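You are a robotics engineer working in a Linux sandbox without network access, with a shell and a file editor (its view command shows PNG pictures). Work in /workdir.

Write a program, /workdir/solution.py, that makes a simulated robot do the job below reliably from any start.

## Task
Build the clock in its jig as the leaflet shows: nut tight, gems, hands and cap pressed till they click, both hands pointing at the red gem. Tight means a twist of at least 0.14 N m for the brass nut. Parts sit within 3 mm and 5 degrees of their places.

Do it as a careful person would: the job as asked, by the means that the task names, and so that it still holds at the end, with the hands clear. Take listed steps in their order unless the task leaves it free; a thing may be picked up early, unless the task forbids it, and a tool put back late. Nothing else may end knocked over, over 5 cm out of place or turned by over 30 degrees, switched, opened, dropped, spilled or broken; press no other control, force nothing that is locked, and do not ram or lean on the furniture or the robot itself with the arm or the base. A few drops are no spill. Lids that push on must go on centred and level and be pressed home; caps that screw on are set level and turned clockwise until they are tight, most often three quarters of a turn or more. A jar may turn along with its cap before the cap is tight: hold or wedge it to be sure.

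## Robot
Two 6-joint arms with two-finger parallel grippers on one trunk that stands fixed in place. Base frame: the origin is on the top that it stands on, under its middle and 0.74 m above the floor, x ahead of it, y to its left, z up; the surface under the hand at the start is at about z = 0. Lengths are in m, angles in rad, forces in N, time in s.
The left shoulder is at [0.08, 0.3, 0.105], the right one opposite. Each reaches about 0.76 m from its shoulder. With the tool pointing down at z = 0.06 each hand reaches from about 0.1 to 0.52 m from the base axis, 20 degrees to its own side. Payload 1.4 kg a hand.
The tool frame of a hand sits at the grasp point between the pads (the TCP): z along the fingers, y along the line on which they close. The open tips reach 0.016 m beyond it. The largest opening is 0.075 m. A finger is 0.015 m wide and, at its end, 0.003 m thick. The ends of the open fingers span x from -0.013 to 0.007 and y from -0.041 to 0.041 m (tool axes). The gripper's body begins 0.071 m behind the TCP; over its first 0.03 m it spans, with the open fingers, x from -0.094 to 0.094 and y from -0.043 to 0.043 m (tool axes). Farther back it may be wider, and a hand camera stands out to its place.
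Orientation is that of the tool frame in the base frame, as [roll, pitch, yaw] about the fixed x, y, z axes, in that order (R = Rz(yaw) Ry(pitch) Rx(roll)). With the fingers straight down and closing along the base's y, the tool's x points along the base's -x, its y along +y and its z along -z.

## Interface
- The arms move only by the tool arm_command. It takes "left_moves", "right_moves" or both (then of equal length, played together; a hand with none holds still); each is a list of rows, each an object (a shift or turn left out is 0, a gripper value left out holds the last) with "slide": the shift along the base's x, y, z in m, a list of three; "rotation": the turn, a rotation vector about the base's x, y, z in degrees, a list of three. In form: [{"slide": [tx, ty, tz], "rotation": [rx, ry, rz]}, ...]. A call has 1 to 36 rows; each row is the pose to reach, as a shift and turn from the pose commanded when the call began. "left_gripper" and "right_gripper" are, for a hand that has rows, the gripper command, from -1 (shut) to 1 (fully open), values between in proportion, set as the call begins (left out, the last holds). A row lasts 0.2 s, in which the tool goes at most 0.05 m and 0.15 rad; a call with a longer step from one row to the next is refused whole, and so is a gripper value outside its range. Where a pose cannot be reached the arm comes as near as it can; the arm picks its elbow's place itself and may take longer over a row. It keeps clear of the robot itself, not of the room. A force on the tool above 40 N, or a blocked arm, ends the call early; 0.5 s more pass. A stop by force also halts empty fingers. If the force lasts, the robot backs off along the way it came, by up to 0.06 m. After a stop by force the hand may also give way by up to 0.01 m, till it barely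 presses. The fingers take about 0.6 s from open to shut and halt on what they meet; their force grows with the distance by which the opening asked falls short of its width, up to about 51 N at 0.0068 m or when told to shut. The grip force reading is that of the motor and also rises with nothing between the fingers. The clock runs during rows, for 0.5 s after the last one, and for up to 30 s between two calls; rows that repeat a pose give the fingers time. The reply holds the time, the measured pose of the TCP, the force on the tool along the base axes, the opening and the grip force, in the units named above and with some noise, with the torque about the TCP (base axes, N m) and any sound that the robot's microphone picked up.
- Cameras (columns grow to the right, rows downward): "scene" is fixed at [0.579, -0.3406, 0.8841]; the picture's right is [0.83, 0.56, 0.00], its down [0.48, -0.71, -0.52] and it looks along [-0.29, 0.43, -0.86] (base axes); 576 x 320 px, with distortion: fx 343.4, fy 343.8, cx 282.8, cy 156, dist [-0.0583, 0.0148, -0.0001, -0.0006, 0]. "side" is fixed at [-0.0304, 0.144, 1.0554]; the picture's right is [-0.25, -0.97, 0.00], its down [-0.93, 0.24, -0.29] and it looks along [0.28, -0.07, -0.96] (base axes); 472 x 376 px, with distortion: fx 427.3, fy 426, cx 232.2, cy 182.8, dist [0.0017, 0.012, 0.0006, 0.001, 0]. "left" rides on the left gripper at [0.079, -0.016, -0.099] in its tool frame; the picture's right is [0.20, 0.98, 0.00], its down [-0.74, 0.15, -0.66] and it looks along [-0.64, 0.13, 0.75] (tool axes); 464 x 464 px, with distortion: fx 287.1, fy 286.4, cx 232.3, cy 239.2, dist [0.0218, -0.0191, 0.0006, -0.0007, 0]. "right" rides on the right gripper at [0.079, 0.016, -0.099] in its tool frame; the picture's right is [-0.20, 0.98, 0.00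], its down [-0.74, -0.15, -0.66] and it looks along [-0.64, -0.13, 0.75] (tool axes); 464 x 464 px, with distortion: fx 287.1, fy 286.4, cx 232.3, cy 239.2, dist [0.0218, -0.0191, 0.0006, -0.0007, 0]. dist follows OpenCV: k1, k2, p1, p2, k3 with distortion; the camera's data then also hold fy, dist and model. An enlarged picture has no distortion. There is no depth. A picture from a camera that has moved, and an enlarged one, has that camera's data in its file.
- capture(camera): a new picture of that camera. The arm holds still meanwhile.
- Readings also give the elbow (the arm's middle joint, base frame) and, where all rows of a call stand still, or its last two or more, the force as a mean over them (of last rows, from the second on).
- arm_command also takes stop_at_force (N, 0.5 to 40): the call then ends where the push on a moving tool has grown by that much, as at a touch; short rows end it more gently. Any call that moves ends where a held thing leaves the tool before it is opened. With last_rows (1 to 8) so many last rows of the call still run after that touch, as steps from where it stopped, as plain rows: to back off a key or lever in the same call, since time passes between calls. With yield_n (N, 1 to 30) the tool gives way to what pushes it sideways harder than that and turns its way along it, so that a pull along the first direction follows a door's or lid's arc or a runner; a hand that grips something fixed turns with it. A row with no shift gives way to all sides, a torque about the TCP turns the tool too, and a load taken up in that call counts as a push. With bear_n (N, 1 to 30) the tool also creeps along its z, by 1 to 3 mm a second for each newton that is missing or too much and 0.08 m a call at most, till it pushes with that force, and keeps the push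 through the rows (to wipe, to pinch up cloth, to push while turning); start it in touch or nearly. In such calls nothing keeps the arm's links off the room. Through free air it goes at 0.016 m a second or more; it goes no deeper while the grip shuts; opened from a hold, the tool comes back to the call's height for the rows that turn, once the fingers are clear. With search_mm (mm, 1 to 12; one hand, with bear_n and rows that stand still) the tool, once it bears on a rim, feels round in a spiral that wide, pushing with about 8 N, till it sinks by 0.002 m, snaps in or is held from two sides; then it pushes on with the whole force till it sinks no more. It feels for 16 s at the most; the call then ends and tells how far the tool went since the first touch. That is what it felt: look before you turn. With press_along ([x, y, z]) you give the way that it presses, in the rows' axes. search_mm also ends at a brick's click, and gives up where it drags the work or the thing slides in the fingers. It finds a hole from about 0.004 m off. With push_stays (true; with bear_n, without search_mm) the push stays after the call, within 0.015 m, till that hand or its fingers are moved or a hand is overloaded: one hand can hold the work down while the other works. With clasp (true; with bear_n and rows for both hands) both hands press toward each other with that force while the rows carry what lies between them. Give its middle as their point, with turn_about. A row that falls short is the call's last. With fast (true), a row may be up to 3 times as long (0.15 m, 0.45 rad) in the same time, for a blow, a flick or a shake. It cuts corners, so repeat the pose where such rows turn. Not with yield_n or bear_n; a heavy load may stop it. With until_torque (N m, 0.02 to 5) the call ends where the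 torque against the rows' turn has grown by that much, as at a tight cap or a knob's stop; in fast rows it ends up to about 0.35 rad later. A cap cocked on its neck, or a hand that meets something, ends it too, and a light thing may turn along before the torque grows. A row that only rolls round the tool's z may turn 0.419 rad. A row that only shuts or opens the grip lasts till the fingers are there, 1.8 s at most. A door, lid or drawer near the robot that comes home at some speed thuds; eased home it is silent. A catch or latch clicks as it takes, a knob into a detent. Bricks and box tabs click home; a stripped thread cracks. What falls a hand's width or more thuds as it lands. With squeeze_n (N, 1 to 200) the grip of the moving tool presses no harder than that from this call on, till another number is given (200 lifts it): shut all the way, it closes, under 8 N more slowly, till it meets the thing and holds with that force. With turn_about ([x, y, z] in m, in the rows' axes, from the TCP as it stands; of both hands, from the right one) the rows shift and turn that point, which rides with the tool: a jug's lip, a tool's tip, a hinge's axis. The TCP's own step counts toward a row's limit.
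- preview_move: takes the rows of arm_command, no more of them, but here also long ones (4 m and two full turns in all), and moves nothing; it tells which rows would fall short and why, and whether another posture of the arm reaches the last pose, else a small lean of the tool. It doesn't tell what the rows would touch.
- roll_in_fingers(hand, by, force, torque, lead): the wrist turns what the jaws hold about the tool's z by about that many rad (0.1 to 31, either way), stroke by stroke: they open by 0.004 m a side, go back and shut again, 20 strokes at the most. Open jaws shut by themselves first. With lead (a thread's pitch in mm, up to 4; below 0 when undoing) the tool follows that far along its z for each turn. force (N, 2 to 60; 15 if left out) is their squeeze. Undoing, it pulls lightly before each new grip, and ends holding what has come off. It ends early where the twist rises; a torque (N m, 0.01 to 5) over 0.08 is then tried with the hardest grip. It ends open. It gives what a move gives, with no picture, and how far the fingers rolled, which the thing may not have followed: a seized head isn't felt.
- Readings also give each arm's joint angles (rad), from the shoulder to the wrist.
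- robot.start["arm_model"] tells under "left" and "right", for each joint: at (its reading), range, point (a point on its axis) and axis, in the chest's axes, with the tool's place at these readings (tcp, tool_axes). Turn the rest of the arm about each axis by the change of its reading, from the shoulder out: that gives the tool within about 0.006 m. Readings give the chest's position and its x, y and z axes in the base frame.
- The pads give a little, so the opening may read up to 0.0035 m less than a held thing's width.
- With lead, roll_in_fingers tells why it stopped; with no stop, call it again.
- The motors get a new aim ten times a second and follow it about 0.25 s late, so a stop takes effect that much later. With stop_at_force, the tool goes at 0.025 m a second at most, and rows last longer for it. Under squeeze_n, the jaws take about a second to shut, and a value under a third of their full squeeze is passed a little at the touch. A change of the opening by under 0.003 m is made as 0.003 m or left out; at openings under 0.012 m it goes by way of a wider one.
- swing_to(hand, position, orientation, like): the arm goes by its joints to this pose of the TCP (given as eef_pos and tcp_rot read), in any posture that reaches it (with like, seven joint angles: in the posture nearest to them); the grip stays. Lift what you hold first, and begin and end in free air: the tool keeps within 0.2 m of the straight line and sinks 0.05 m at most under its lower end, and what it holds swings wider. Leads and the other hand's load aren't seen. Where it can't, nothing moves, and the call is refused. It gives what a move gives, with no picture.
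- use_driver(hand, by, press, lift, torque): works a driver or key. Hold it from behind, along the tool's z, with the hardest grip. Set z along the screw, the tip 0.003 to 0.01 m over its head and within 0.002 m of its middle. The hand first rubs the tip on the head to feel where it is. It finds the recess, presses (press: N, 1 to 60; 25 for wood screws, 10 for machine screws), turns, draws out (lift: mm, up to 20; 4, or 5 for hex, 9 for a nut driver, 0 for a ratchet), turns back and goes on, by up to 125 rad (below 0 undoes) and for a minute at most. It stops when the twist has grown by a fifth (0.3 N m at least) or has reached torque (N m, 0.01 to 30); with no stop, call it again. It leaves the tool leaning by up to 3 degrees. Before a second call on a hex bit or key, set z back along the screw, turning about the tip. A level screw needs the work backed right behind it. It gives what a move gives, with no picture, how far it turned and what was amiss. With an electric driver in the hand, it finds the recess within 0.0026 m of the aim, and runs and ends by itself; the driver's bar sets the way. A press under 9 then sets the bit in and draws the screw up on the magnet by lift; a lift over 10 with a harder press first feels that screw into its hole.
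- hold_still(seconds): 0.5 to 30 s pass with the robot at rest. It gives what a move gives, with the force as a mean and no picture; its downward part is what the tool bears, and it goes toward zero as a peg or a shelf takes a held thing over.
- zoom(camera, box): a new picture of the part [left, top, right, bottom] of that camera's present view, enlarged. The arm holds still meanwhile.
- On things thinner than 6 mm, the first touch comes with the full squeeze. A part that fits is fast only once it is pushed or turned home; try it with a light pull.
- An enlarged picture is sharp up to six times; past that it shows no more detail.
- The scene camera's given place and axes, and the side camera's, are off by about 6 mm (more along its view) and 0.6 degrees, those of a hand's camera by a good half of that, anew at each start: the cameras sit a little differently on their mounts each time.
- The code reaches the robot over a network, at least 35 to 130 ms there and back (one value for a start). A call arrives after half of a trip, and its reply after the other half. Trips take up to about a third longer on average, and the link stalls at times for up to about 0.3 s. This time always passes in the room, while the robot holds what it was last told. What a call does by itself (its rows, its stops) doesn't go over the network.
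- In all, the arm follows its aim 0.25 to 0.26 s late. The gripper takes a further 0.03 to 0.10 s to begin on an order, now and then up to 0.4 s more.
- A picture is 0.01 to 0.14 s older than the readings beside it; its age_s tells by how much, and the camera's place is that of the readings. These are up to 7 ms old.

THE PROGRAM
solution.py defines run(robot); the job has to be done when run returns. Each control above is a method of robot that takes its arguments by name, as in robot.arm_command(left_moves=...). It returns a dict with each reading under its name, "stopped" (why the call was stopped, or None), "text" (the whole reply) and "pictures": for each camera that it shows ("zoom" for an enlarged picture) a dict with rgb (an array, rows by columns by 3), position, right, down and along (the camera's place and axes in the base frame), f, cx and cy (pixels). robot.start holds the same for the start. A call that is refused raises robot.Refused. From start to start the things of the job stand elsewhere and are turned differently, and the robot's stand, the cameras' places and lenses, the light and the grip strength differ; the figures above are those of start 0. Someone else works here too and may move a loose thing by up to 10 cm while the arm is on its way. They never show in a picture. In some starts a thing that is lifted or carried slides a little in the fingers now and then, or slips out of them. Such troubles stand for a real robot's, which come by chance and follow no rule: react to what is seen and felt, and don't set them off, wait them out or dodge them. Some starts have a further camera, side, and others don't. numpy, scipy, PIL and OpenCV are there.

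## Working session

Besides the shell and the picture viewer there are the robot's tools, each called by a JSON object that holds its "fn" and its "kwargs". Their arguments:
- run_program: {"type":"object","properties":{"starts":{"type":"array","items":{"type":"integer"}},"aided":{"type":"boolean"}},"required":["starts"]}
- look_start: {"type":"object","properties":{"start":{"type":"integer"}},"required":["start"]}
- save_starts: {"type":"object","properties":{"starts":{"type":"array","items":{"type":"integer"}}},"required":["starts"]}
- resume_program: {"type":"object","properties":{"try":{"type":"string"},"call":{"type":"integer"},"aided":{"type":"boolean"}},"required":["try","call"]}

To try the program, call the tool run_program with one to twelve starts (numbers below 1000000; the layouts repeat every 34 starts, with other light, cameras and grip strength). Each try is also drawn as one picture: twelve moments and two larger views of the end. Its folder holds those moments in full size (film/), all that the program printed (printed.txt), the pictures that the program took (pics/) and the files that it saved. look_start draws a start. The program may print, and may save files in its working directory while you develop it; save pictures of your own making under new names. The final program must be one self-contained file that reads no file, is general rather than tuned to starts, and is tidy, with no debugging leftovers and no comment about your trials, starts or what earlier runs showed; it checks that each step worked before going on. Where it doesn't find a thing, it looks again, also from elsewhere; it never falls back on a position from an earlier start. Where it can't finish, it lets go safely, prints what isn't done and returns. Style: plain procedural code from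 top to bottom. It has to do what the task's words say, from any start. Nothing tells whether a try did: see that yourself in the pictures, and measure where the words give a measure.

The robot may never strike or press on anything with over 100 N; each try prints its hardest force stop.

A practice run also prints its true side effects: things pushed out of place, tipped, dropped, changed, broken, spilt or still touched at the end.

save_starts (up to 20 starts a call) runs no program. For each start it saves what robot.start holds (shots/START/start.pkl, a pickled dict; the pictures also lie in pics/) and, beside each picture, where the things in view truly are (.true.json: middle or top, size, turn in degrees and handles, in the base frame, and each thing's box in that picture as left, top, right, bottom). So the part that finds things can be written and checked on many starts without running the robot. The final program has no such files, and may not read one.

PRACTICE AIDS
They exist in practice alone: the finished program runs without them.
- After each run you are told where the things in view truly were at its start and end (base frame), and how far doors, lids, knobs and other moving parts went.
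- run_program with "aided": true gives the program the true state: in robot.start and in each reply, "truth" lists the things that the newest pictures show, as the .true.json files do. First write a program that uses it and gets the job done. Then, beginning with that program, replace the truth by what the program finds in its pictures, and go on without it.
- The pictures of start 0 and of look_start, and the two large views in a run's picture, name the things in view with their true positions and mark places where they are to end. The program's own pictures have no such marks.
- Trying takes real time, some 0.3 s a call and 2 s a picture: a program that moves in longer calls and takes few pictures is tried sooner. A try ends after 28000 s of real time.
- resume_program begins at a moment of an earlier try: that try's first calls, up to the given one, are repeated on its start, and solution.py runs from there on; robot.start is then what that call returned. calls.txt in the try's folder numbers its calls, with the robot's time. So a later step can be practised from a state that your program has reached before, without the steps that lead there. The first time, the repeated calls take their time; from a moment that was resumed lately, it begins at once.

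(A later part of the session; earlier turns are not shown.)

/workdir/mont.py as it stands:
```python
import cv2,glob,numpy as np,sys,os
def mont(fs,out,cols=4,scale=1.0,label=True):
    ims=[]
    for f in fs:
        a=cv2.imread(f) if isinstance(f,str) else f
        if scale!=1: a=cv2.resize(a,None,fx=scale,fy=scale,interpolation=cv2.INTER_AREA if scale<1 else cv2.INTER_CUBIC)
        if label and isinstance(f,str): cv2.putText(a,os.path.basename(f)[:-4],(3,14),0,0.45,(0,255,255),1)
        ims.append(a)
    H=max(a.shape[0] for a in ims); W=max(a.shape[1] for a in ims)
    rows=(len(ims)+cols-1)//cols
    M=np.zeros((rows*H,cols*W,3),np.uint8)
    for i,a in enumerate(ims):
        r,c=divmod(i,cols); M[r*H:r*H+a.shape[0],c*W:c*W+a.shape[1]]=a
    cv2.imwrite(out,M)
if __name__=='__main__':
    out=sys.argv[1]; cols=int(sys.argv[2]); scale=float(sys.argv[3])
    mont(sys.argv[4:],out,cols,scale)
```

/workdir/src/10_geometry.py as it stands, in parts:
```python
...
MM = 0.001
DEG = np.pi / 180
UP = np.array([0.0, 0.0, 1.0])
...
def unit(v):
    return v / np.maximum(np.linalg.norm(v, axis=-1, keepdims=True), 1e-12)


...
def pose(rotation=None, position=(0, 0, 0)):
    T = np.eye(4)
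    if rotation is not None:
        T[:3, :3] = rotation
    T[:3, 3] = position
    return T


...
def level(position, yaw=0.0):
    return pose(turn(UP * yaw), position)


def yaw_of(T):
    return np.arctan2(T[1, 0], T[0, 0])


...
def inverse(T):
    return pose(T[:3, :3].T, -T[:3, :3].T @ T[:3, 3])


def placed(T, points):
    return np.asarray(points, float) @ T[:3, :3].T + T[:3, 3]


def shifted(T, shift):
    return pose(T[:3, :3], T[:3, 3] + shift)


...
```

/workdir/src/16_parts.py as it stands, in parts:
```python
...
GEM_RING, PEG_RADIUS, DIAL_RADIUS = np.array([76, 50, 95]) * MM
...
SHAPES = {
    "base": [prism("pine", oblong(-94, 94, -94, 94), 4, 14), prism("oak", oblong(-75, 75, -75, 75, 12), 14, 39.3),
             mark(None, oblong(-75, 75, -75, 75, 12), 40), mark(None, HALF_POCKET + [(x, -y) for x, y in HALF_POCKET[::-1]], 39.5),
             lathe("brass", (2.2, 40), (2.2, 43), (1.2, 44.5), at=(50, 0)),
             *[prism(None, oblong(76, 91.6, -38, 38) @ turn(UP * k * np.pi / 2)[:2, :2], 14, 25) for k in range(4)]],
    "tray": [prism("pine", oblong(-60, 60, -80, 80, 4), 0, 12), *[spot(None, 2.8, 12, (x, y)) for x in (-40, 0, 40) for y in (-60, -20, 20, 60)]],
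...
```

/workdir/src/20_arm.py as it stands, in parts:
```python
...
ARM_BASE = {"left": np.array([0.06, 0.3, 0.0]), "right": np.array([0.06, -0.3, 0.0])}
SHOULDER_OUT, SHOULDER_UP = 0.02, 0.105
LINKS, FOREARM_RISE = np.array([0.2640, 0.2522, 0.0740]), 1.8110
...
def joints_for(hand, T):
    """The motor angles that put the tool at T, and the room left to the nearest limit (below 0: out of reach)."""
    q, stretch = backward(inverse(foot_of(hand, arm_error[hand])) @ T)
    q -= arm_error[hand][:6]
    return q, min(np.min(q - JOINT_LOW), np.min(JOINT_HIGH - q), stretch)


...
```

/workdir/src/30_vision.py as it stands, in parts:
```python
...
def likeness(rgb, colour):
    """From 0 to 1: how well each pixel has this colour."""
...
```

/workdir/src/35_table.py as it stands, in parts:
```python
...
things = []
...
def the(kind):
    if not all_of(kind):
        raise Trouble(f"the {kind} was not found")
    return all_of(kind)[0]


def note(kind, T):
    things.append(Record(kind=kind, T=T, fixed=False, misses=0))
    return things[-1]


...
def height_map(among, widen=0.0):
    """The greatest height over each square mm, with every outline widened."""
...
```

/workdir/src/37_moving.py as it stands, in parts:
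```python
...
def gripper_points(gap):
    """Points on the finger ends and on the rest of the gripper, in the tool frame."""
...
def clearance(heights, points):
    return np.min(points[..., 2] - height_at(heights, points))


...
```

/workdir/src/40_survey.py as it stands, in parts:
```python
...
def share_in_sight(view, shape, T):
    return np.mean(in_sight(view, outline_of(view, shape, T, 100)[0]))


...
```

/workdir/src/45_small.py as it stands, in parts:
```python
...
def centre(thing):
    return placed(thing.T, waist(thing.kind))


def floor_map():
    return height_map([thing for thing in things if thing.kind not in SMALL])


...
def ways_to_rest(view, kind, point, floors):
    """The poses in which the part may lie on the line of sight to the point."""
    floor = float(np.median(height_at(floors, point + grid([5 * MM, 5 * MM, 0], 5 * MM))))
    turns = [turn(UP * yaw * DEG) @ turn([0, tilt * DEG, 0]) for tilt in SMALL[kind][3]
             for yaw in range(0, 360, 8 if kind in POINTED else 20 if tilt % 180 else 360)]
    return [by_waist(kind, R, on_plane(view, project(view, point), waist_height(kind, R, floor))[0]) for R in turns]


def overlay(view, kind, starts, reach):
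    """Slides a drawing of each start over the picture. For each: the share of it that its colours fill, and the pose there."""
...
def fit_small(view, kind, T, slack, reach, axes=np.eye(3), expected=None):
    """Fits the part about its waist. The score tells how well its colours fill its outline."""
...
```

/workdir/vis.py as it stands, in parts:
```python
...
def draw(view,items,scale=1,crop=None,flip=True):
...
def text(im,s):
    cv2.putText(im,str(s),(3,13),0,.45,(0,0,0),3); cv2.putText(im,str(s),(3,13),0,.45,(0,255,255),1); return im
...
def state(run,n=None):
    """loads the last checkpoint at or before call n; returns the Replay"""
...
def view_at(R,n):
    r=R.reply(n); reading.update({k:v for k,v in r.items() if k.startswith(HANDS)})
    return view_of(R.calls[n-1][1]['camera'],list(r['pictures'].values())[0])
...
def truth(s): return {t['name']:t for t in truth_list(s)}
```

```bash
cd /workdir && ls runs/010_start0 runs/010_start6; cat runs/010_start0/log.txt | tail -60; echo ------; tail -40 runs/010_start6/log.txt
```

```text
runs/010_start0:
calls.txt
film
film.png
log.txt
pics
printed.txt
rec.pkl
solution.py
state_43.pkl
state_78.pkl

runs/010_start6:
calls.txt
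film
film.png
log.txt
pics
printed.txt
rec.pkl
solution.py
state_40.pkl
[43 74s] [('base', '(323.8 132.4 0.0 y0.6 t0.0)'), ('tray', '(281.5 -103.8 0.0 y0.7 t0.0)'), ('dial', '(310.5 432.9 30.0 y14.1 t0.0)'), ('board', '(444.4 -116.9 0.0 y0.6 t0.0)'), ('blue gem', '(358.1 -100.2 3.1 y-1.0 t0.3)'), ('pink gem', '(311.0 -273.2 3.5 y-127.2 t30.7)'), ('pink gem', '(241.1 -83.3 11.2 y-0.1 t0.3)'), ('rubber washer', '(411.7 -34.1 17.2 y-6.5 t0.7)'), ('pink gem', '(281.0 -43.6 11.2 y-4.2 t0.2)'), ('nut', '(411.2 -132.0 16.3 y1.0 t0.3)'), ('green gem', '(242.4 -123.5 11.6 y2.7 t0.2)'), ('green gem', '(281.7 -82.5 11.5 y-5.1 t0.2)'), ('pink gem', '(322.0 -123.2 11.5 y-1.7 t0.1)'), ('steel washer', '(410.4 -82.6 17.8 y-3.8 t0.2)'), ('green gem', '(351.6 -228.6 3.3 y2.6 t30.8)'), ('blue gem', '(321.2 -82.7 11.5 y3.3 t0.1)'), ('red gem', '(259.7 -221.4 3.6 y-2.7 t0.1)'), ('cap', '(395.6 -205.1 7.6 y-1.2 t0.1)'), ('minute hand', '(470.1 -126.4 17.3 y-89.0 t0.2)'), ('blue gem', '(156.4 -41.8 3.7 y4.0 t30.8)'), ('movement', '(165.5 70.8 -0.6 y2.8 t1.1)'), ('green gem', '(446.8 41.2 3.4 y-1.3 t0.0)'), ('hour hand', '(469.3 -27.3 17.2 y-90.8 t0.2)')]
[43 74s] CHECKPOINT survey
[43 74s] plan movement (165.5 70.8 -0.6 y2.8 t1.1) left (165.2 70.0 34.4 y122.8 t178.9) lean 0.0 direct True 0.1
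[49 90s]   > zoom {'camera': 'left', 'box': [90, 58, 346, 314]} {'1.82 times; it has an f, cx and cy of its own': ''}
[49 90s] inspect movement (164.6 70.5 -0.1 y2.4 t0.3) q 0.77 s 0.52 moved [-0.6, 0.2, 0.5]
[55 94s] at grasp r[0.1, -0.0, 0.1] s[0.1, -0.2, 0.4]
[56 95s] gap 6.3 50.9 r[0.0, 0.1, 0.3] s[0.2, 0.2, 0.6]
[58 96s]   > zoom {'camera': 'left', 'box': [90, 86, 342, 338]} {'1.84 times; it has an f, cx and cy of its own': ''}
[58 96s] in hand movement q 0.68 s 0.51 r[0.2, 0.2, -0.0] s[-0.3, 0.1, -0.0] [-0.4, 0.2, 9.5]
[61 100s] host base q 0.53 r[0.2, 0.2, -0.3] s[-0.9, -0.1, -0.9]
[62 101s]   > zoom {'camera': 'left', 'box': [91, 87, 343, 339]} {'1.84 times; it has an f, cx and cy of its own': ''}
[62 101s] in hand movement q 0.57 s 0.37 r[-0.2, 0.1, -0.0] s[-0.0, 0.1, 0.0] [-0.4, 0.2, 9.6]
[62 101s] off [-0.9, 0.7, 31.5] r[-0.0, -0.2, 0.6] s[-0.
[66 104s] settled [0.3, -0.2, 22.3]
[67 105s] host base q 0.52 r[-0.2, -0.1, 0.1] s[0.1, -0.2, 1.4]
[68 105s]   > zoom {'camera': 'left', 'box': [91, 87, 343, 339]} {'1.84 times; it has an f, cx and cy of its own': ''}
[68 105s] in hand movement q 0.57 s 0.37 r[0.1, -0.2, 0.0] s[-0.1, -0.0, -0.1] [-0.4, 0.2, 9.5]
[68 105s] off [-0.2, -0.0, 21.5] r[-0.1, -0.1, -0.4] s[-0
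[72 109s] settled [-0.9, 0.9, 20.1]
[73 129s]   > arm_command {'bear_n': 6, 'press_along': [0, 0, -1], 'search_mm': 2} {'the left tool went since the first touch': [0.0001, -0.0002, -0.0003]}
[73 129s] clock: 166.1
left_eef_pos: [0.3338, 0.1204, 0.0541]
left_tcp_rot: [3.105, 0.069, 2.096]
left_contact_force: [-0.9, 1.2, 6.1]
left_mean force: [0.92, -0.29, 5.78]
left_wrist_torque: [-0.16, 0.13, 0.06]
left_finger_gap: 0.0063
left_grasp_force: 50.9
left_joint angles: [0.637, 0.323, 0.0, 1.724, 1.019, 1.578, -0.407]
left_elbow: [0.1429, 0.238, 0.3549]
right_eef_pos: [0.0608, -0.4642, 0.1643]
right_tcp_rot: [-3.136, 0.244, 1.571]
right_contact_force: [-0.6, 0.3, -0.1]
right_mean force: [-0.02, 0.08, -0.13]
right_wrist_torque: [-0.03, 0.02, 0.0]
right_finger_gap: 0.075
right_grasp_force: 0.0
right_joint angles: [-1.562, -0.45, 0.0, 2.0, 1.349, 1.578, 0.009]
right_elbow: [0.059, -0.205, 0.3429]
left joints allow a turn about the tool's z of: [1.571, -2.618]
the left tool went since the first touch: [0.0001, -0.0002, -0.0003]
chest position: [0.0001, -0.0, 0.1049]
chest axes: [[1.0, 0.0, 0.0001], [0.0, 1.0, 0.0], [-0.0001, 0.0, 1.0]]
[73 129s] -2.08
[74 130s]   > zoom {'camera': 'left', 'box': [91, 87, 343, 339]} {'1.84 times; it has an f, cx and cy of its own': ''}
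[74 130s] in hand movement q 0.44 s 0.53 r[-2.3, -13.3, 1.0] s[-7.5, -0.2, 4.0] [-2.1, -0.9, 14.2]
[75 131s] host base q 0.61 r[-0.2, -0.2, -0.1] s[-0.5, -0.2, -1.6]
[78 133s] CHECKPOINT movement
[78 134s] plan rubber washer (411.7 -34.1 17.2 y-6.5 t0.7) right (411.4 -33.9 30.7 y-47.3 t179.3) lean 0.0 direct False 1.05
[84 146s]   > zoom {'camera': 'right', 'box': [184, 143, 286, 245]} {'4.55 times; it has an f, cx and cy of its own': ''}
[84 146s] inspect rubber washer (413.4 -35.1 18.7 y-3.9 t1.9) q 0.85 s 0.79 moved [1.8, -1.0, 1.4]
[90 151s] at grasp r[-0.0, -0.0, -0.2] s[-0.1, -0.5, 1.1]
[91 153s] gap 23.3 10.9 r[-0.2, -0.1, -0.1] s[-0.3, -0.8, 0.7]
[93 156s]   > zoom {'camera': 'right', 'box': [195, 176, 277, 258]} {'5.65 times; it has an f, cx and cy of its own': ''}
[93 156s] in hand rubber washer q 0.78 s 0.73 r[-0.1, 0.2, 0.5] s[-4.4, 0.1, 3.6] [-3.9, 0.1, 14.0]
------
[40 68s] [('base', '(330.7 325.6 0.0 y-1.1 t0.0)'), ('tray', '(286.4 97.4 0.0 y-3.9 t0.0)'), ('dial', '(363.8 629.2 30.0 y-10.5 t0.0)'), ('board', '(445.3 73.3 0.0 y-0.9 t0.0)'), ('rubber washer', '(413.9 158.5 17.3 y-2.3 t0.1)'), ('steel washer', '(413.1 108.6 17.8 y1.2 t0.2)'), ('blue gem', '(328.6 116.2 10.8 y3.4 t0.2)'), ('pink gem', '(290.8 156.4 11.5 y4.2 t0.1)'), ('red gem', '(284.2 79.5 12.1 y0.8 t0.2)'), ('cap', '(364.3 -20.1 -0.7 y-2.3 t0.1)'), ('pink gem', '(324.4 76.8 11.3 y2.8 t0.2)'), ('nut', '(412.7 58.2 16.4 y4.6 t0.2)'), ('green gem', '(287.9 116.1 11.7 y-3.7 t0.2)'), ('green gem', '(155.6 194.4 3.7 y6.9 t0.2)'), ('green gem', '(275.7 -29.5 3.5 y-97.7 t30.9)'), ('pink gem', '(191.1 -10.6 4.0 y-56.5 t30.8)'), ('green gem', '(330.5 153.8 11.4 y2.2 t0.1)'), ('pink gem', '(158.2 98.5 3.7 y-0.2 t0.1)'), ('blue gem', '(195.1 144.8 3.6 y-91.6 t30.8)'), ('hour hand', '(480.0 164.6 8.4 y-91.0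 t0.1)'), ('minute hand', '(472.0 62.8 17.9 y-90.5 t0.2)'), ('movement', '(143.8 511.0 -1.9 y-164.0 t0.3)'), ('blue gem', '(248.1 -67.4 3.6 y4.1 t0.0)')]
[40 68s] CHECKPOINT survey
[40 68s] plan movement (143.8 511.0 -1.9 y-164.0 t0.3) left (143.9 511.4 33.1 y-89.0 t179.7) lean 0.0 direct True 0.14
[45 79s]   > zoom {'camera': 'left', 'box': [104, 75, 338, 309]} {'1.99 times; it has an f, cx and cy of its own': ''}
[45 79s] inspect failed movement None
```

```bash
cd /workdir && python3 - <<'E'
from vis import *
ims=[]
for run,ns in (('010_start0',[49,58,61,67,68,74,75,78,84,93]),('010_start6',[45])):
    R=state(run)
    for n in ns:
        try:
            v=view_at(R,n)
        except Exception as e:
            print(n,e); continue
        im=draw(v,[],1); im=cv2.resize(im,(400,400)); ims.append(text(im,f'{run} {n}'))
mont(ims,'v/a.png',4)
print(truth(6)['movement'] if 'movement' in truth(6) else truth(6).keys())
E
```

```text
dict_keys(['clock movement', 'rubber washer', 'clock dial', 'steel washer', 'brass nut', 'hour hand', 'minute hand', 'centre cap', 'green gem', 'pink gem', 'blue gem'])
```

View /workdir/v/a.png

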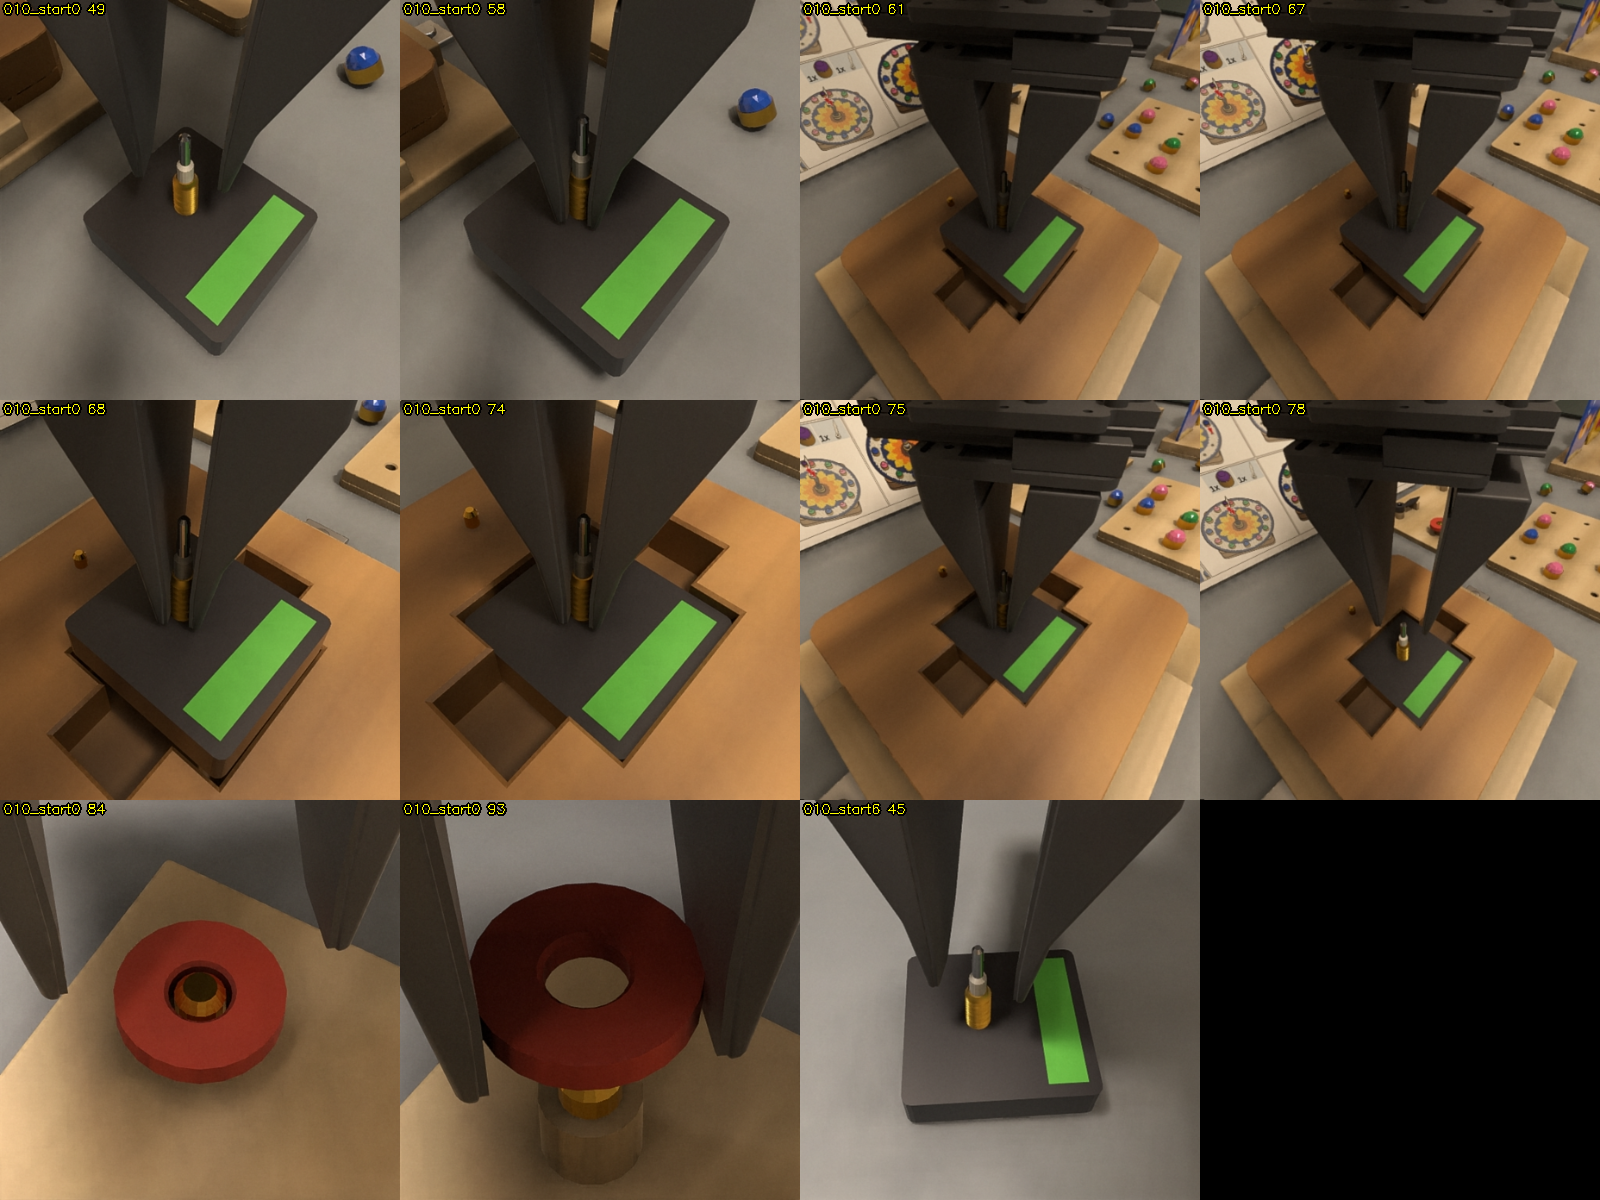

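```bash
cd /workdir && python3 - <<'E'
from vis import *
R=state('010_start6'); v=view_at(R,45); th=the('movement'); floors=floor_map()
ranked=overlay(v,'movement',ways_to_rest(v,'movement',centre(th),floors),0.013)
print([(round(s,2),round(yaw_of(T)/DEG)) for s,T in ranked[:5]])
print(table_colour, v.rgb[300,250], v.rgb[100,100], v.rgb[200,180],likeness(v.rgb,'black')[200,180])
f=fit_small(v,'movement',ranked[0][1],[.5*DEG,.5*DEG,10*DEG]+[4*MM]*3,1.5*MM); print(f.quality,f.score,share_in_sight(v,SHAPES['movement'],f.T))
ims=[draw(v,[(SHAPES['movement'],f.T)]), cv2.cvtColor((likeness(v.rgb,'black')*255).astype(np.uint8)[::-1,::-1].copy(),8)]
R=state('010_start0'); v=view_at(R,49); ims.append(cv2.cvtColor((likeness(v.rgb,'black')*255).astype(np.uint8)[::-1,::-1].copy(),8))
mont(ims,'v/a.png',3)
E
```

```text
[(np.float64(0.13), -168), (np.float64(0.05), -160), (np.float64(-0.1), -176), (np.float64(-0.16), -152), (np.float64(-0.22), 112)]
{'right': array([158., 151., 142.], dtype=float32), 'left': array([150., 142., 132.], dtype=float32)} [0.77 0.77 0.76] [0.83 0.83 0.81] [0.38 0.7  0.24] 0.0
0.6588224274800886 0.1353458698697598 1.0
```

View /workdir/v/a.png

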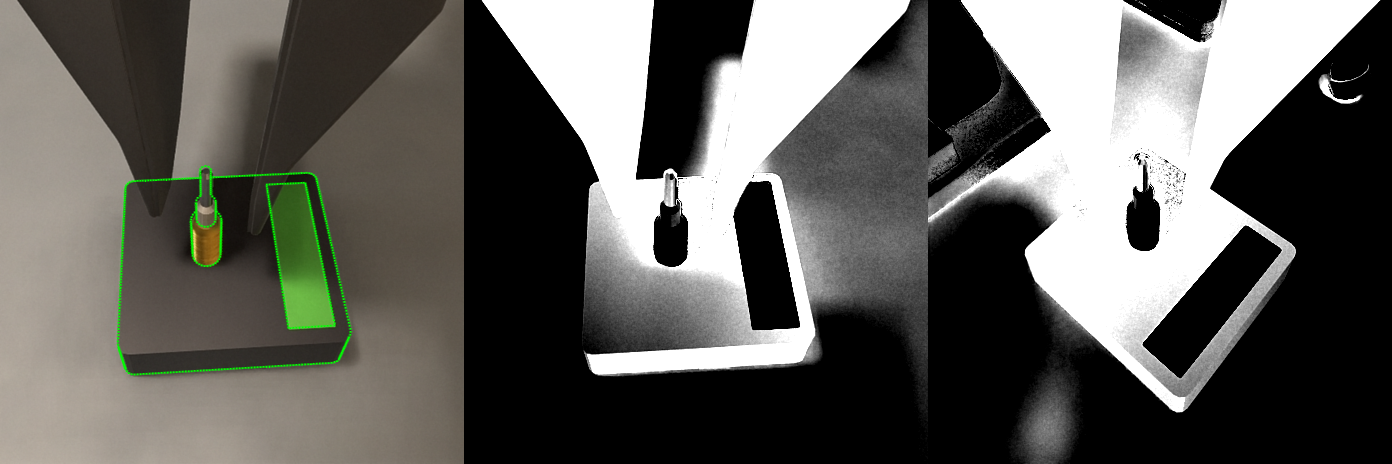

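```bash
cd /workdir && python3 - <<'E'
from vis import *
t=truth(0); print(t['clock dial']); print(t['brass nut'])
for s in range(34):
    t=truth(s); d=t.get('clock dial'); 
    print(s, d and (np.round(np.array(d['centre'])*1000).astype(int).tolist(), d.get('turn') or d.get('yaw_deg') or [ (k,v) for k,v in d.items() if 'turn' in k or 'yaw' in k]),end=' | ')
E
cat t6.py | head -40; cat t7.py | head -40
```

```text
{'name': 'clock dial', 'centre': [0.325, 0.429, 0.032], 'size': [0.19, 0.19, 0.004], 'yaw': -76.0, 'tilt': 0, 'foot_top_z': [0.03, 0.034], 'box': [320, -3, 475, 219]}
{'name': 'brass nut', 'centre': [0.422, -0.135, 0.022], 'size': [0.022, 0.022, 0.008], 'yaw': -90.0, 'tilt': 0, 'foot_top_z': [0.018, 0.026]}
0 ([325, 429, 32], [('yaw', -76.0)]) | 1 ([296, 395, 32], [('yaw', -88.0)]) | 2 ([370, 524, 32], [('yaw', -97.0)]) | 3 ([383, 532, 32], [('yaw', -97.0)]) | 4 ([422, 475, 32], [('yaw', -90.0)]) | 5 ([420, 546, 32], [('yaw', -88.0)]) | 6 ([365, 631, 32], [('yaw', -100.0)]) | 7 ([383, 499, 32], [('yaw', -72.0)]) | 8 ([422, 575, 32], [('yaw', -90.0)]) | 9 ([302, 401, 32], [('yaw', -67.0)]) | 10 ([387, 599, 32], [('yaw', -101.0)]) | 11 ([380, 414, 32], [('yaw', -68.0)]) | 12 ([402, 365, 32], [('yaw', -108.0)]) | 13 ([407, 360, 32], [('yaw', -83.0)]) | 14 ([384, 398, 32], [('yaw', -121.0)]) | 15 ([417, 601, 32], [('yaw', -101.0)]) | 16 ([340, 478, 32], [('yaw', -116.0)]) | 17 ([344, 590, 32], [('yaw', -118.0)]) | 18 ([343, 417, 32], [('yaw', -57.0)]) | 19 ([399, 236, 32], [('yaw', -94.0)]) | 20 ([419, 325, 32], [('yaw', -86.0)]) | 21 ([387, 493, 32], [('yaw', -77.0)]) | 22 ([402, 462, 32], [('yaw', -102.0)]) | 23 ([417, 528, 32], [('yaw', -100.0)]) | 24 ([410, 390, 32], [('yaw', -103.0)]) | 25 ([385, 483, 32], [('yaw', -85.0)]) | 26 ([390, 510, 32], [('yaw', -118.0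)]) | 27 ([352, 416, 32], [('yaw', -91.0)]) | 28 ([386, 418, 32], [('yaw', -58.0)]) | 29 ([428, 482, 32], [('yaw', -92.0)]) | 30 ([431, 457, 32], [('yaw', -89.0)]) | 31 ([365, 394, 32], [('yaw', -102.0)]) | 32 ([394, 610, 32], [('yaw', -75.0)]) | 33 ([351, 505, 32], [('yaw', -106.0)]) | from cam0 import *
from mont import mont
OFF=dict(enumerate([0,0,100,100,100,200,200,100,200,0,200,0,0,0,0,200,50,200,0,-100,0,100,50,100,0,100,100,0,50,100,100,50,200,100]))
ims=[]
for s in range(34):
    cs=[load(f'shots/{s}/pics/000_{k}.png') for k in ('scene','side')]
    c=max(cs,key=lambda c:-c['T'][2,2])
    if -c['T'][2,2]<0.6: continue
    o=ortho(c,np.array([0.35,OFF[s]/1000,0.012]),0.55,0.0025)[100:360,:,::-1].copy()
    for y in np.arange(-.5,.51,.1):
        for x in np.arange(.1,.61,.1):
            cv2.circle(o,(int(220-y/.0025),int(120-(x-.35)/.0025)),1,(0,0,255),-1)
    cv2.putText(o,str(s),(3,14),0,0.5,(0,255,255),1)
    ims.append(o)
mont(ims[:24],'v/a.png',4,1)
from cam0 import *
from mont import mont
def grid(o,half,res,step=0.01):
    o=o[:,:,::-1].copy(); n=o.shape[0]
    for i in range(-int(half/step),int(half/step)+1):
        for j in range(-int(half/step),int(half/step)+1):
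            cv2.circle(o,(int(round((n-1)/2+i*step/res)),int(round((n-1)/2+j*step/res))),2 if i%5==0 and j%5==0 else 1,(255,0,0) if i and j else (0,0,255),-1)
    return o
P='runs/003_start0/pics/'
ims=[grid(ortho(load(P+'005_zoom.png'),np.array([.337,.132,.036]),.12,.0003),.12,.0003),
grid(ortho(load(P+'006_zoom.png'),np.array([.452,-.115,.018]),.12,.0003),.12,.0003),
grid(ortho(load(P+'007_zoom.png'),np.array([.292,-.102,.012]),.12,.0003),.12,.0003),
grid(ortho(load(P+'008_zoom.png'),np.array([.172,.074,.018]),.04,.0001),.04,.0001)]
mont(ims,'v/a.png',2,1)
```

```bash
cd /workdir && ls runs/010_start0/film; cat runs/010_start0/calls.txt | sed -n '45,80p'
```

```text
00_0s.png
01_18s.png
02_28s.png
03_47s.png
04_59s.png
05_76s.png
06_107s.png
07_121s.png
08_137s.png
09_166s.png
10_192s.png
11_204s.png
45 113.2 s arm_command
46 121.2 s arm_command
47 123.4 s arm_command
48 124.4 s arm_command
49 124.4 s zoom
50 126.2 s arm_command
51 127.1 s arm_command
52 128.3 s arm_command
53 129.3 s arm_command
54 130.2 s arm_command
55 131.2 s arm_command
56 132.6 s arm_command
57 133.7 s arm_command
58 133.8 s zoom
59 137.2 s arm_command
60 138.2 s arm_command
61 138.3 s capture
62 138.4 s zoom
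63 139.5 s arm_command
64 140.5 s arm_command
65 141.5 s arm_command
66 142.4 s arm_command
67 142.5 s capture
68 142.6 s zoom
69 143.8 s arm_command
70 144.8 s arm_command
71 145.7 s arm_command
72 146.7 s arm_command
73 166.1 s arm_command
74 166.1 s zoom
75 166.4 s capture
76 167.9 s arm_command
77 169.4 s arm_command
78 169.5 s capture
79 171.9 s arm_command
80 178.6 s arm_command
```

```bash
cd /workdir && cat > d1.py <<'E'
from vis import *
OFF=[0,0,100,100,100,200,200,100,200,0,200,0,0,0,0,200,50,200,0,-100,0,100,50,100,0,100,100,0,50,100,100,50,200,100]
def rim(D,phi,psi,side,pitch,depth=0.014):
    p=np.array([np.cos(phi),np.sin(phi),0])*DIAL_RADIUS+2*MM*UP
    z=np.array([-np.cos(phi+psi),-np.sin(phi+psi),0])*np.cos(pitch)-UP*np.sin(pitch)
    x=unit(np.cross(side*UP,z)); y=np.cross(z,x)
    R=np.c_[x,y,z]
    return D@pose(R,p+z*(depth-0.016))
def links(hand,T):
    q,_=joints_for(hand,T)
    rises=np.array([np.pi/2-q[1],FOREARM_RISE-q[1]-q[2],np.pi/2-q[1]-q[2]-q[3]])
    out=SHOULDER_OUT+np.r_[0,np.cumsum(LINKS*np.cos(rises))]; up=SHOULDER_UP+np.r_[0,np.cumsum(LINKS*np.sin(rises))]
    return np.c_[out*np.cos(q[0]),out*np.sin(q[0]),up]+ARM_BASE[hand]
def ok(T,heights,gap):
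    q,room=joints_for('left',T)
    if room<0.05: return False,room
    ends,rest=gripper_points(gap)
    c=clearance(heights,placed(T,rest))
    return c>0.001,room
for s in range(34):
    d=truth(s)['clock dial']; D=level([*d['centre'][:2],0.03],(d['yaw']+90)*DEG); B=level([.336,.13+OFF[s]/1000,0])
    things.clear(); note('base',B); note('tray',level([.292,-.102+OFF[s]/1000,0])); 
    H=height_map(things,0.008); res=[]
    pk=set(); pl=set()
    for phi in range(0,360,5):
        for psi in range(-45,46,15):
            for side in (1,-1):
                a,ra=ok(rim(D,phi*DEG,psi*DEG,side,14*DEG),H,0.02)
                a=a and ok(rim(D,phi*DEG,psi*DEG,side,14*DEG,-0.012),H,0.02)[0] and ok(shifted(rim(D,phi*DEG,psi*DEG,side,3*DEG),0.05*UP),H,0.004)[0]
                near=abs((phi+45)%90-45)<=15
                S=B@level([0,0,.04]); 
                b,rb=ok(rim(S,phi*DEG,psi*DEG,side,6*DEG),H,0.012)
                b=b and near and ok(shifted(rim(S,phi*DEG,psi*DEG,side,3*DEG),0.05*UP),H,0.004)[0] and ok(rim(S,phi*DEG,psi*DEG,side,6*DEG,-0.012),H,0.012)[0]
                if a: pk.add((phi,psi,side))
                if b: pl.add((phi,psi,side))
                if a and b: res.append((round(min(ra,rb),2),phi,psi,side))
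    print(s,OFF[s],len(pk),len(pl),len(res),sorted(res,key=lambda r:-min(r[0],.25)+abs(r[2])*.002)[:3],'pick phi',sorted({p[0]//30*30 for p in pk}),'place',sorted({round(p[0]/90)*90 for p in pl}))
E
python3 d1.py
```

```text
0 0 4 8 0 [] pick phi [120] place [90, 180]
1 0 0 8 0 [] pick phi [] place [90, 180]
2 100 24 3 0 [] pick phi [120, 150, 180, 210] place [90]
3 100 28 3 0 [] pick phi [120, 150, 180, 210] place [90]
4 100 28 3 0 [] pick phi [90, 120, 150, 180, 210] place [90]
5 200 32 0 0 [] pick phi [90, 120, 150, 180] place []
6 200 42 0 0 [] pick phi [120, 150, 180, 210, 240] place []
7 100 23 3 0 [] pick phi [90, 120, 150, 180] place [90]
8 200 38 0 0 [] pick phi [120, 150, 180, 210] place []
9 0 2 8 0 [] pick phi [90, 120] place [90, 180]
10 200 39 0 0 [] pick phi [120, 150, 180, 210] place []
11 0 12 8 0 [] pick phi [90, 120, 150] place [90, 180]
12 0 17 8 0 [] pick phi [120, 150, 180, 210] place [90, 180]
13 0 18 8 0 [] pick phi [90, 120, 150, 180] place [90, 180]
14 0 13 8 0 [] pick phi [120, 150, 180, 210] place [90, 180]
15 200 49 0 0 [] pick phi [120, 150, 180, 210] place []
16 50 14 8 0 [] pick phi [150, 180, 210] place [90, 180]
17 200 29 0 0 [] pick phi [150, 180, 210, 240] place []
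18 0 8 8 0 [] pick phi [90, 120] place [90, 180]
19 -100 16 9 0 [] pick phi [90, 120, 150] place [90]
20 0 21 8 0 [] pick phi [90, 120, 150, 180] place [90, 180]
21 100 24 3 0 [] pick phi [90, 120, 150, 180] place [90]
22 50 23 8 0 [] pick phi [120, 150, 180, 210] place [90, 180]
23 100 35 3 0 [] pick phi [120, 150, 180, 210] place [90]
24 0 20 8 0 [] pick phi [120, 150, 180, 210] place [90, 180]
25 100 23 3 0 [] pick phi [90, 120, 150, 180, 210] place [90]
26 100 25 3 0 [] pick phi [150, 180, 210, 240] place [90]
27 0 6 8 0 [] pick phi [120, 150] place [90, 180]
28 50 16 8 5 [(np.float64(0.19), 90, 45, -1), (np.float64(0.15), 105, 30, -1), (np.float64(0.14), 85, 45, -1)] pick phi [60, 90, 120, 150] place [90, 180]
29 100 30 3 0 [] pick phi [90, 120, 150, 180, 210] place [90]
30 100 28 3 0 [] pick phi [90, 120, 150, 180] place [90]
31 50 9 8 0 [] pick phi [120, 150, 180] place [90, 180]
32 200 43 0 0 [] pick phi [90, 120, 150, 180, 210] place []
33 100 18 3 0 [] pick phi [120, 150, 180, 210] place [90]
```

```bash
cd /workdir && python3 - <<'E'
import cv2,glob
from mont import mont
fs=sorted(glob.glob('runs/010_start0/film/*.png'))
print([cv2.imread(f).shape for f in fs][:2])
mont([cv2.imread(fs[i]) for i in (7,8,9,11)],'v/a.png',2)
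E
```

```text
[(400, 640, 3), (400, 640, 3)]
```

View /workdir/v/a.png

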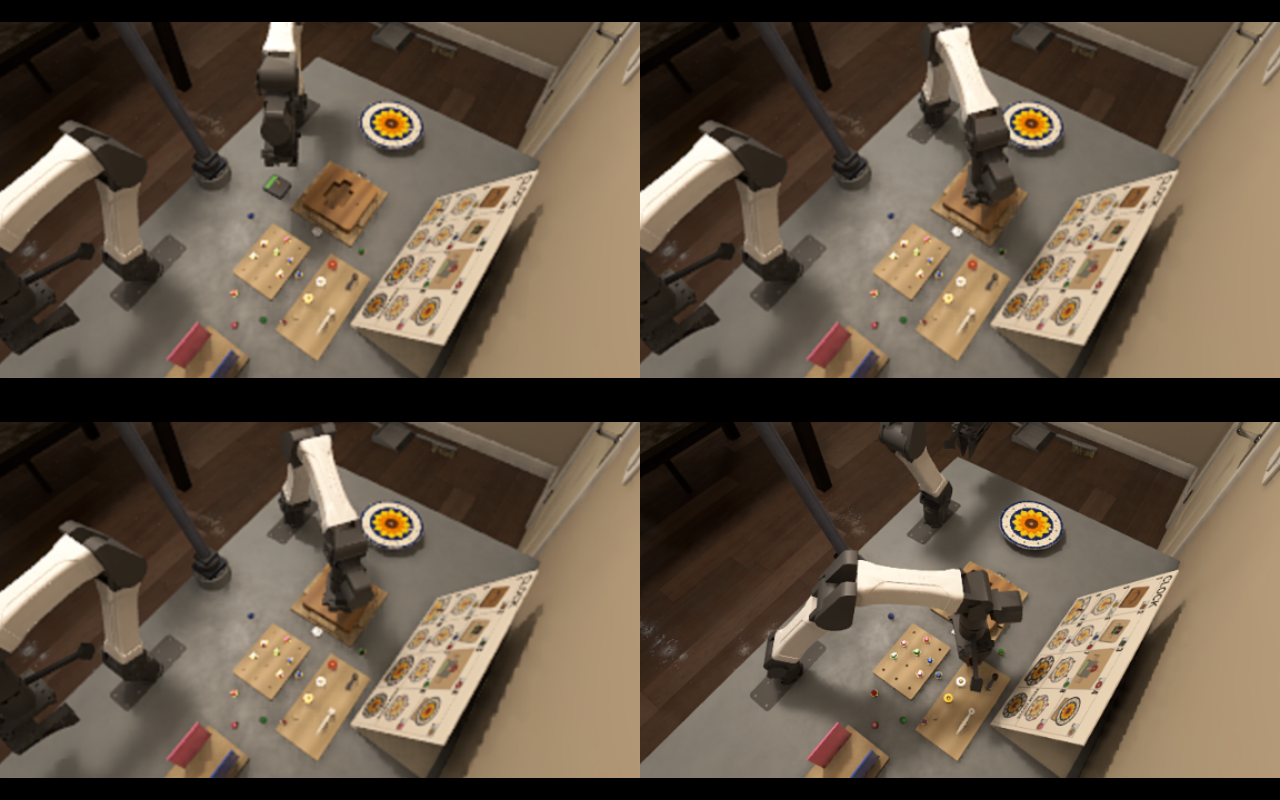

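```bash
cd /workdir && cat > d1.py <<'E'
from vis import *
OFF=[0,0,100,100,100,200,200,100,200,0,200,0,0,0,0,200,50,200,0,-100,0,100,50,100,0,100,100,0,50,100,100,50,200,100]
def rim(D,phi,psi,side,pitch,depth=0.011):
    out=np.array([np.cos(phi),np.sin(phi),0])
    p=out*(DIAL_RADIUS-depth)+2*MM*UP
    z=np.array([-np.cos(phi+psi),-np.sin(phi+psi),0])*np.cos(pitch)-UP*np.sin(pitch)
    x=unit(np.cross(side*UP,z)); y=np.cross(z,x)
    R=np.c_[x,y,z]
    return D@pose(R,p-z*0.014)
def dense(gap):
    half=gap/2/MM
    r=[(x,s*(half+y),z) for x,y,z in ((-53,13,-35),(7,17,-35),(7,27,-58),(-53,13,-58),(-23,20,-58),(-23,15,-35),(-94,4,-62),(-28,7.7,-11.3),(7,7.7,-11.3)) for s in (1,-1)]
    r+=[(x,y,z) for x in (-70,-44,-18,8) for y in (-43,0,43) for z in (-71,-101)]+[(-94,y,z) for y in (-25,0,25) for z in (-71,-101)]
    r+=[(x,y,z) for x in (78,112) for y in (-33,0) for z in (-98,-132)]
    r+=[(x,y,z) for x in (-80,-44,-8) for y in (-38,0,38) for z in (-135,-170,-200)]
    return np.array(r)*MM
def ok(T,heights,gap,D):
    q,room=joints_for('left',T)
    if room<0.07: return False,room
    P=placed(T,dense(gap))
    c=clearance(heights,P)
    body=placed(inverse(D),P[18:]); 
    return c>0.003 and np.hypot(body[:,0],body[:,1]).min()>DIAL_RADIUS+0.006,room
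if __name__=='__main__':
  for off in (-100,0,50,100,200):
    B=level([.336,.13+off/1000,0]); things.clear(); note('base',B); note('tray',level([.292,-.102+off/1000,0])); H=height_map(things,0.003); S=B@level([0,0,.04])
    for side in (1,-1):
      for phi0 in (0,90,180,270):
        out={}
        for psi in range(-90,91,10):
            best=None
            for pitch in (6,10,14,20,26,32):
              for phi in (phi0,phi0-10,phi0+10):
                b,rb=ok(rim(S,phi*DEG,psi*DEG,side,pitch*DEG),H,0.012,S)
                b=b and joints_for('left',shifted(rim(S,phi*DEG,psi*DEG,side,min(pitch,8)*DEG),0.045*UP))[1]>0.05
                if b and best is None: best=(pitch,round(float(rb),2))
            if best: out[psi]=best
        if out: print(off,'side',side,'phi',phi0,out)
  for s in range(34):
    d=truth(s)['clock dial']; D=level([*d['centre'][:2],0.03],0); B=level([.336,.13+OFF[s]/1000,0])
    things.clear(); note('base',B); H=height_map(things,0.003); o={}
    for side in (1,-1):
      for psi in range(-80,81,20):
        ph=[phi for phi in range(0,360,10) if any(ok(rim(D,phi*DEG,psi*DEG,side,p*DEG),H,0.02,D)[0] and ok(rim(D,phi*DEG,psi*DEG,side,p*DEG,-0.008),H,0.02,D)[0] for p in (16,22,28))]
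        if ph: o[side,psi]=(ph[0]-round(d['yaw']+90),ph[-1]-round(d['yaw']+90))
    if s in (0,1,5,6,9,17,18,19,27,2,14): print(s,OFF[s],o)
E
python3 d1.py
```

```text
-100 side 1 phi 90 {10: (6, 0.1), 20: (6, 0.11), 30: (14, 0.09)}
-100 side 1 phi 180 {-50: (14, 0.13), -40: (10, 0.17), -30: (10, 0.12), -20: (14, 0.14), -10: (10, 0.26), 0: (10, 0.17), 10: (10, 0.17), 20: (10, 0.16)}
-100 side 1 phi 270 {-90: (14, 0.23), -80: (14, 0.22), -70: (14, 0.21)}
-100 side -1 phi 0 {70: (26, 0.42)}
-100 side -1 phi 90 {-20: (10, 0.17), -10: (6, 0.07), 0: (6, 0.07), 10: (6, 0.17), 20: (6, 0.14), 30: (6, 0.18), 40: (10, 0.2), 50: (14, 0.15)}
-100 side -1 phi 180 {-20: (6, 0.07)}
0 side 1 phi 180 {-20: (6, 0.1), -10: (10, 0.08), 0: (6, 0.09), 10: (6, 0.09), 20: (6, 0.09), 30: (10, 0.22)}
0 side 1 phi 270 {-90: (14, 0.28), -80: (14, 0.25), -70: (14, 0.21), -60: (14, 0.21)}
0 side -1 phi 90 {0: (10, 0.2), 10: (6, 0.07), 20: (6, 0.07), 30: (6, 0.14), 40: (6, 0.16), 50: (10, 0.21), 60: (14, 0.09)}
50 side 1 phi 180 {-10: (26, 0.31), 0: (6, 0.09), 10: (10, 0.21), 20: (6, 0.17), 30: (6, 0.16)}
50 side 1 phi 270 {-90: (14, 0.32), -80: (14, 0.28), -70: (14, 0.21), -60: (14, 0.23)}
50 side -1 phi 90 {20: (6, 0.09), 30: (6, 0.08), 40: (6, 0.12), 50: (6, 0.15), 60: (10, 0.17)}
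50 side -1 phi 180 {-50: (32, 0.29), 10: (6, 0.15), 20: (6, 0.15), 30: (6, 0.13)}
100 side 1 phi 180 {-70: (6, 0.25), -60: (6, 0.11), -50: (6, 0.21), 20: (10, 0.26)}
100 side 1 phi 270 {-90: (14, 0.38), -80: (14, 0.33), -70: (14, 0.23), -60: (14, 0.21), -50: (14, 0.22)}
100 side -1 phi 90 {30: (6, 0.1), 40: (6, 0.08), 50: (6, 0.11), 60: (6, 0.08), 70: (10, 0.17)}
100 side -1 phi 180 {-50: (32, 0.26), -30: (26, 0.14), 10: (6, 0.11), 20: (6, 0.11), 30: (6, 0.25), 40: (6, 0.23)}
200 side 1 phi 180 {-40: (6, 0.28)}
200 side 1 phi 270 {-80: (14, 0.17), -70: (14, 0.15), -60: (14, 0.26), -50: (14, 0.21), -40: (14, 0.24), -30: (14, 0.26)}
200 side -1 phi 90 {50: (6, 0.08), 60: (6, 0.07), 70: (6, 0.16), 80: (14, 0.22)}
200 side -1 phi 180 {-30: (32, 0.2), -10: (26, 0.08), 0: (26, 0.13), 60: (10, 0.16), 70: (6, 0.25)}
0 0 {(1, -80): (186, 336), (1, -60): (176, 316), (1, -40): (166, 296), (1, -20): (236, 276), (1, 0): (226, 256), (1, 20): (216, 236), (1, 40): (206, 226), (1, 60): (196, 206), (-1, -60): (176, 216), (-1, -40): (156, 176), (-1, -20): (146, 166), (-1, 0): (126, 176), (-1, 20): (106, 156), (-1, 40): (86, 216), (-1, 60): (66, 206), (-1, 80): (46, 196)}
1 0 {(1, -80): (-2, 348), (1, -60): (178, 328), (1, -40): (168, 308), (1, -20): (158, 168), (1, 0): (148, 148), (1, 40): (218, 228), (1, 60): (208, 208), (-1, -60): (188, 188), (-1, -40): (168, 178), (-1, -20): (158, 168), (-1, 0): (138, 158), (-1, 20): (118, 238), (-1, 40): (98, 228), (-1, 60): (68, 218), (-1, 80): (48, 198)}
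2 100 {(1, -80): (287, 337), (1, -60): (277, 327), (1, -40): (297, 307), (1, -20): (257, 307), (1, 0): (237, 287), (1, 20): (227, 267), (1, 40): (207, 257), (1, 60): (147, 237), (-1, -60): (207, 297), (-1, -40): (187, 277), (-1, -20): (177, 217), (-1, 0): (157, 207), (-1, 20): (137, 197), (-1, 40): (117, 177), (-1, 60): (97, 167), (-1, 80): (77, 157)}
5 200 {(1, -80): (308, 308), (1, -20): (208, 208), (1, 0): (188, 188), (1, 20): (168, 188), (1, 40): (148, 188), (1, 60): (128, 168), (-1, -60): (198, 248), (-1, -40): (178, 238), (-1, -20): (168, 228), (-1, 0): (148, 208), (-1, 20): (128, 198), (-1, 40): (118, 198), (-1, 60): (98, 188), (-1, 80): (78, 168)}
6 200 {(1, -80): (280, 340), (1, -60): (260, 330), (1, -40): (240, 320), (1, -20): (230, 310), (1, 0): (210, 290), (1, 20): (190, 280), (1, 40): (170, 270), (1, 60): (150, 250), (-1, -60): (230, 320), (-1, -40): (210, 300), (-1, -20): (190, 280), (-1, 0): (170, 260), (-1, 20): (160, 240), (-1, 40): (140, 230), (-1, 60): (120, 210), (-1, 80): (100, 200)}
9 0 {(1, -80): (-23, 327), (1, -60): (157, 307), (1, -40): (147, 287), (1, -20): (137, 267), (1, 20): (227, 227), (1, 40): (197, 207), (1, 60): (187, 187), (-1, -60): (167, 167), (-1, -40): (147, 157), (-1, -20): (137, 147), (-1, 0): (117, 137), (-1, 20): (97, 207), (-1, 40): (77, 207), (-1, 60): (47, 197), (-1, 80): (27, 187)}
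14 0 {(1, -80): (301, 351), (1, -60): (331, 341), (1, -40): (331, 331), (1, -20): (261, 261), (1, 0): (251, 251), (1, 20): (231, 251), (1, 40): (221, 261), (1, 60): (211, 241), (-1, -60): (211, 251), (-1, -40): (191, 241), (-1, -20): (181, 221), (-1, 0): (161, 211), (-1, 20): (141, 191), (-1, 40): (121, 181), (-1, 60): (101, 161), (-1, 80): (81, 151)}
17 200 {(1, -80): (348, 368), (1, -60): (338, 358), (1, -40): (338, 338), (1, 40): (198, 258), (1, 60): (168, 238), (-1, -60): (238, 288), (-1, -40): (218, 278), (-1, -20): (208, 258), (-1, 0): (188, 238), (-1, 20): (168, 228), (-1, 40): (148, 218), (-1, 60): (128, 208), (-1, 80): (108, 188)}
18 0 {(1, -80): (247, 307), (1, -60): (157, 297), (1, -40): (217, 277), (1, -20): (207, 257), (1, 0): (207, 237), (1, 20): (197, 217), (1, 40): (187, 197), (1, 60): (167, 177), (-1, -60): (157, 167), (-1, -40): (137, 177), (-1, -20): (127, 167), (-1, 0): (107, 147), (-1, 20): (87, 137), (-1, 40): (67, 117), (-1, 60): (47, 107), (-1, 80): (27, 167)}
19 -100 {(1, -80): (244, 324), (1, -60): (234, 234), (1, -40): (224, 224), (1, -20): (204, 214), (1, 0): (194, 204), (1, 20): (174, 194), (1, 40): (164, 184), (1, 60): (154, 174), (-1, -60): (164, 194), (-1, -40): (144, 184), (-1, -20): (124, 164), (-1, 0): (104, 154), (-1, 20): (94, 144), (-1, 40): (74, 124), (-1, 60): (44, 114), (-1, 80): (34, 94)}
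27 0 {(1, -80): (201, 341), (1, -60): (191, 321), (1, -40): (251, 311), (1, -20): (241, 281), (1, 0): (221, 271), (1, 20): (231, 251), (1, 40): (191, 231), (1, 60): (201, 211), (-1, -60): (191, 201), (-1, -40): (171, 211), (-1, -20): (151, 201), (-1, 0): (141, 181), (-1, 20): (121, 171), (-1, 40): (101, 151), (-1, 60): (81, 141), (-1, 80): (51, 201)}
```

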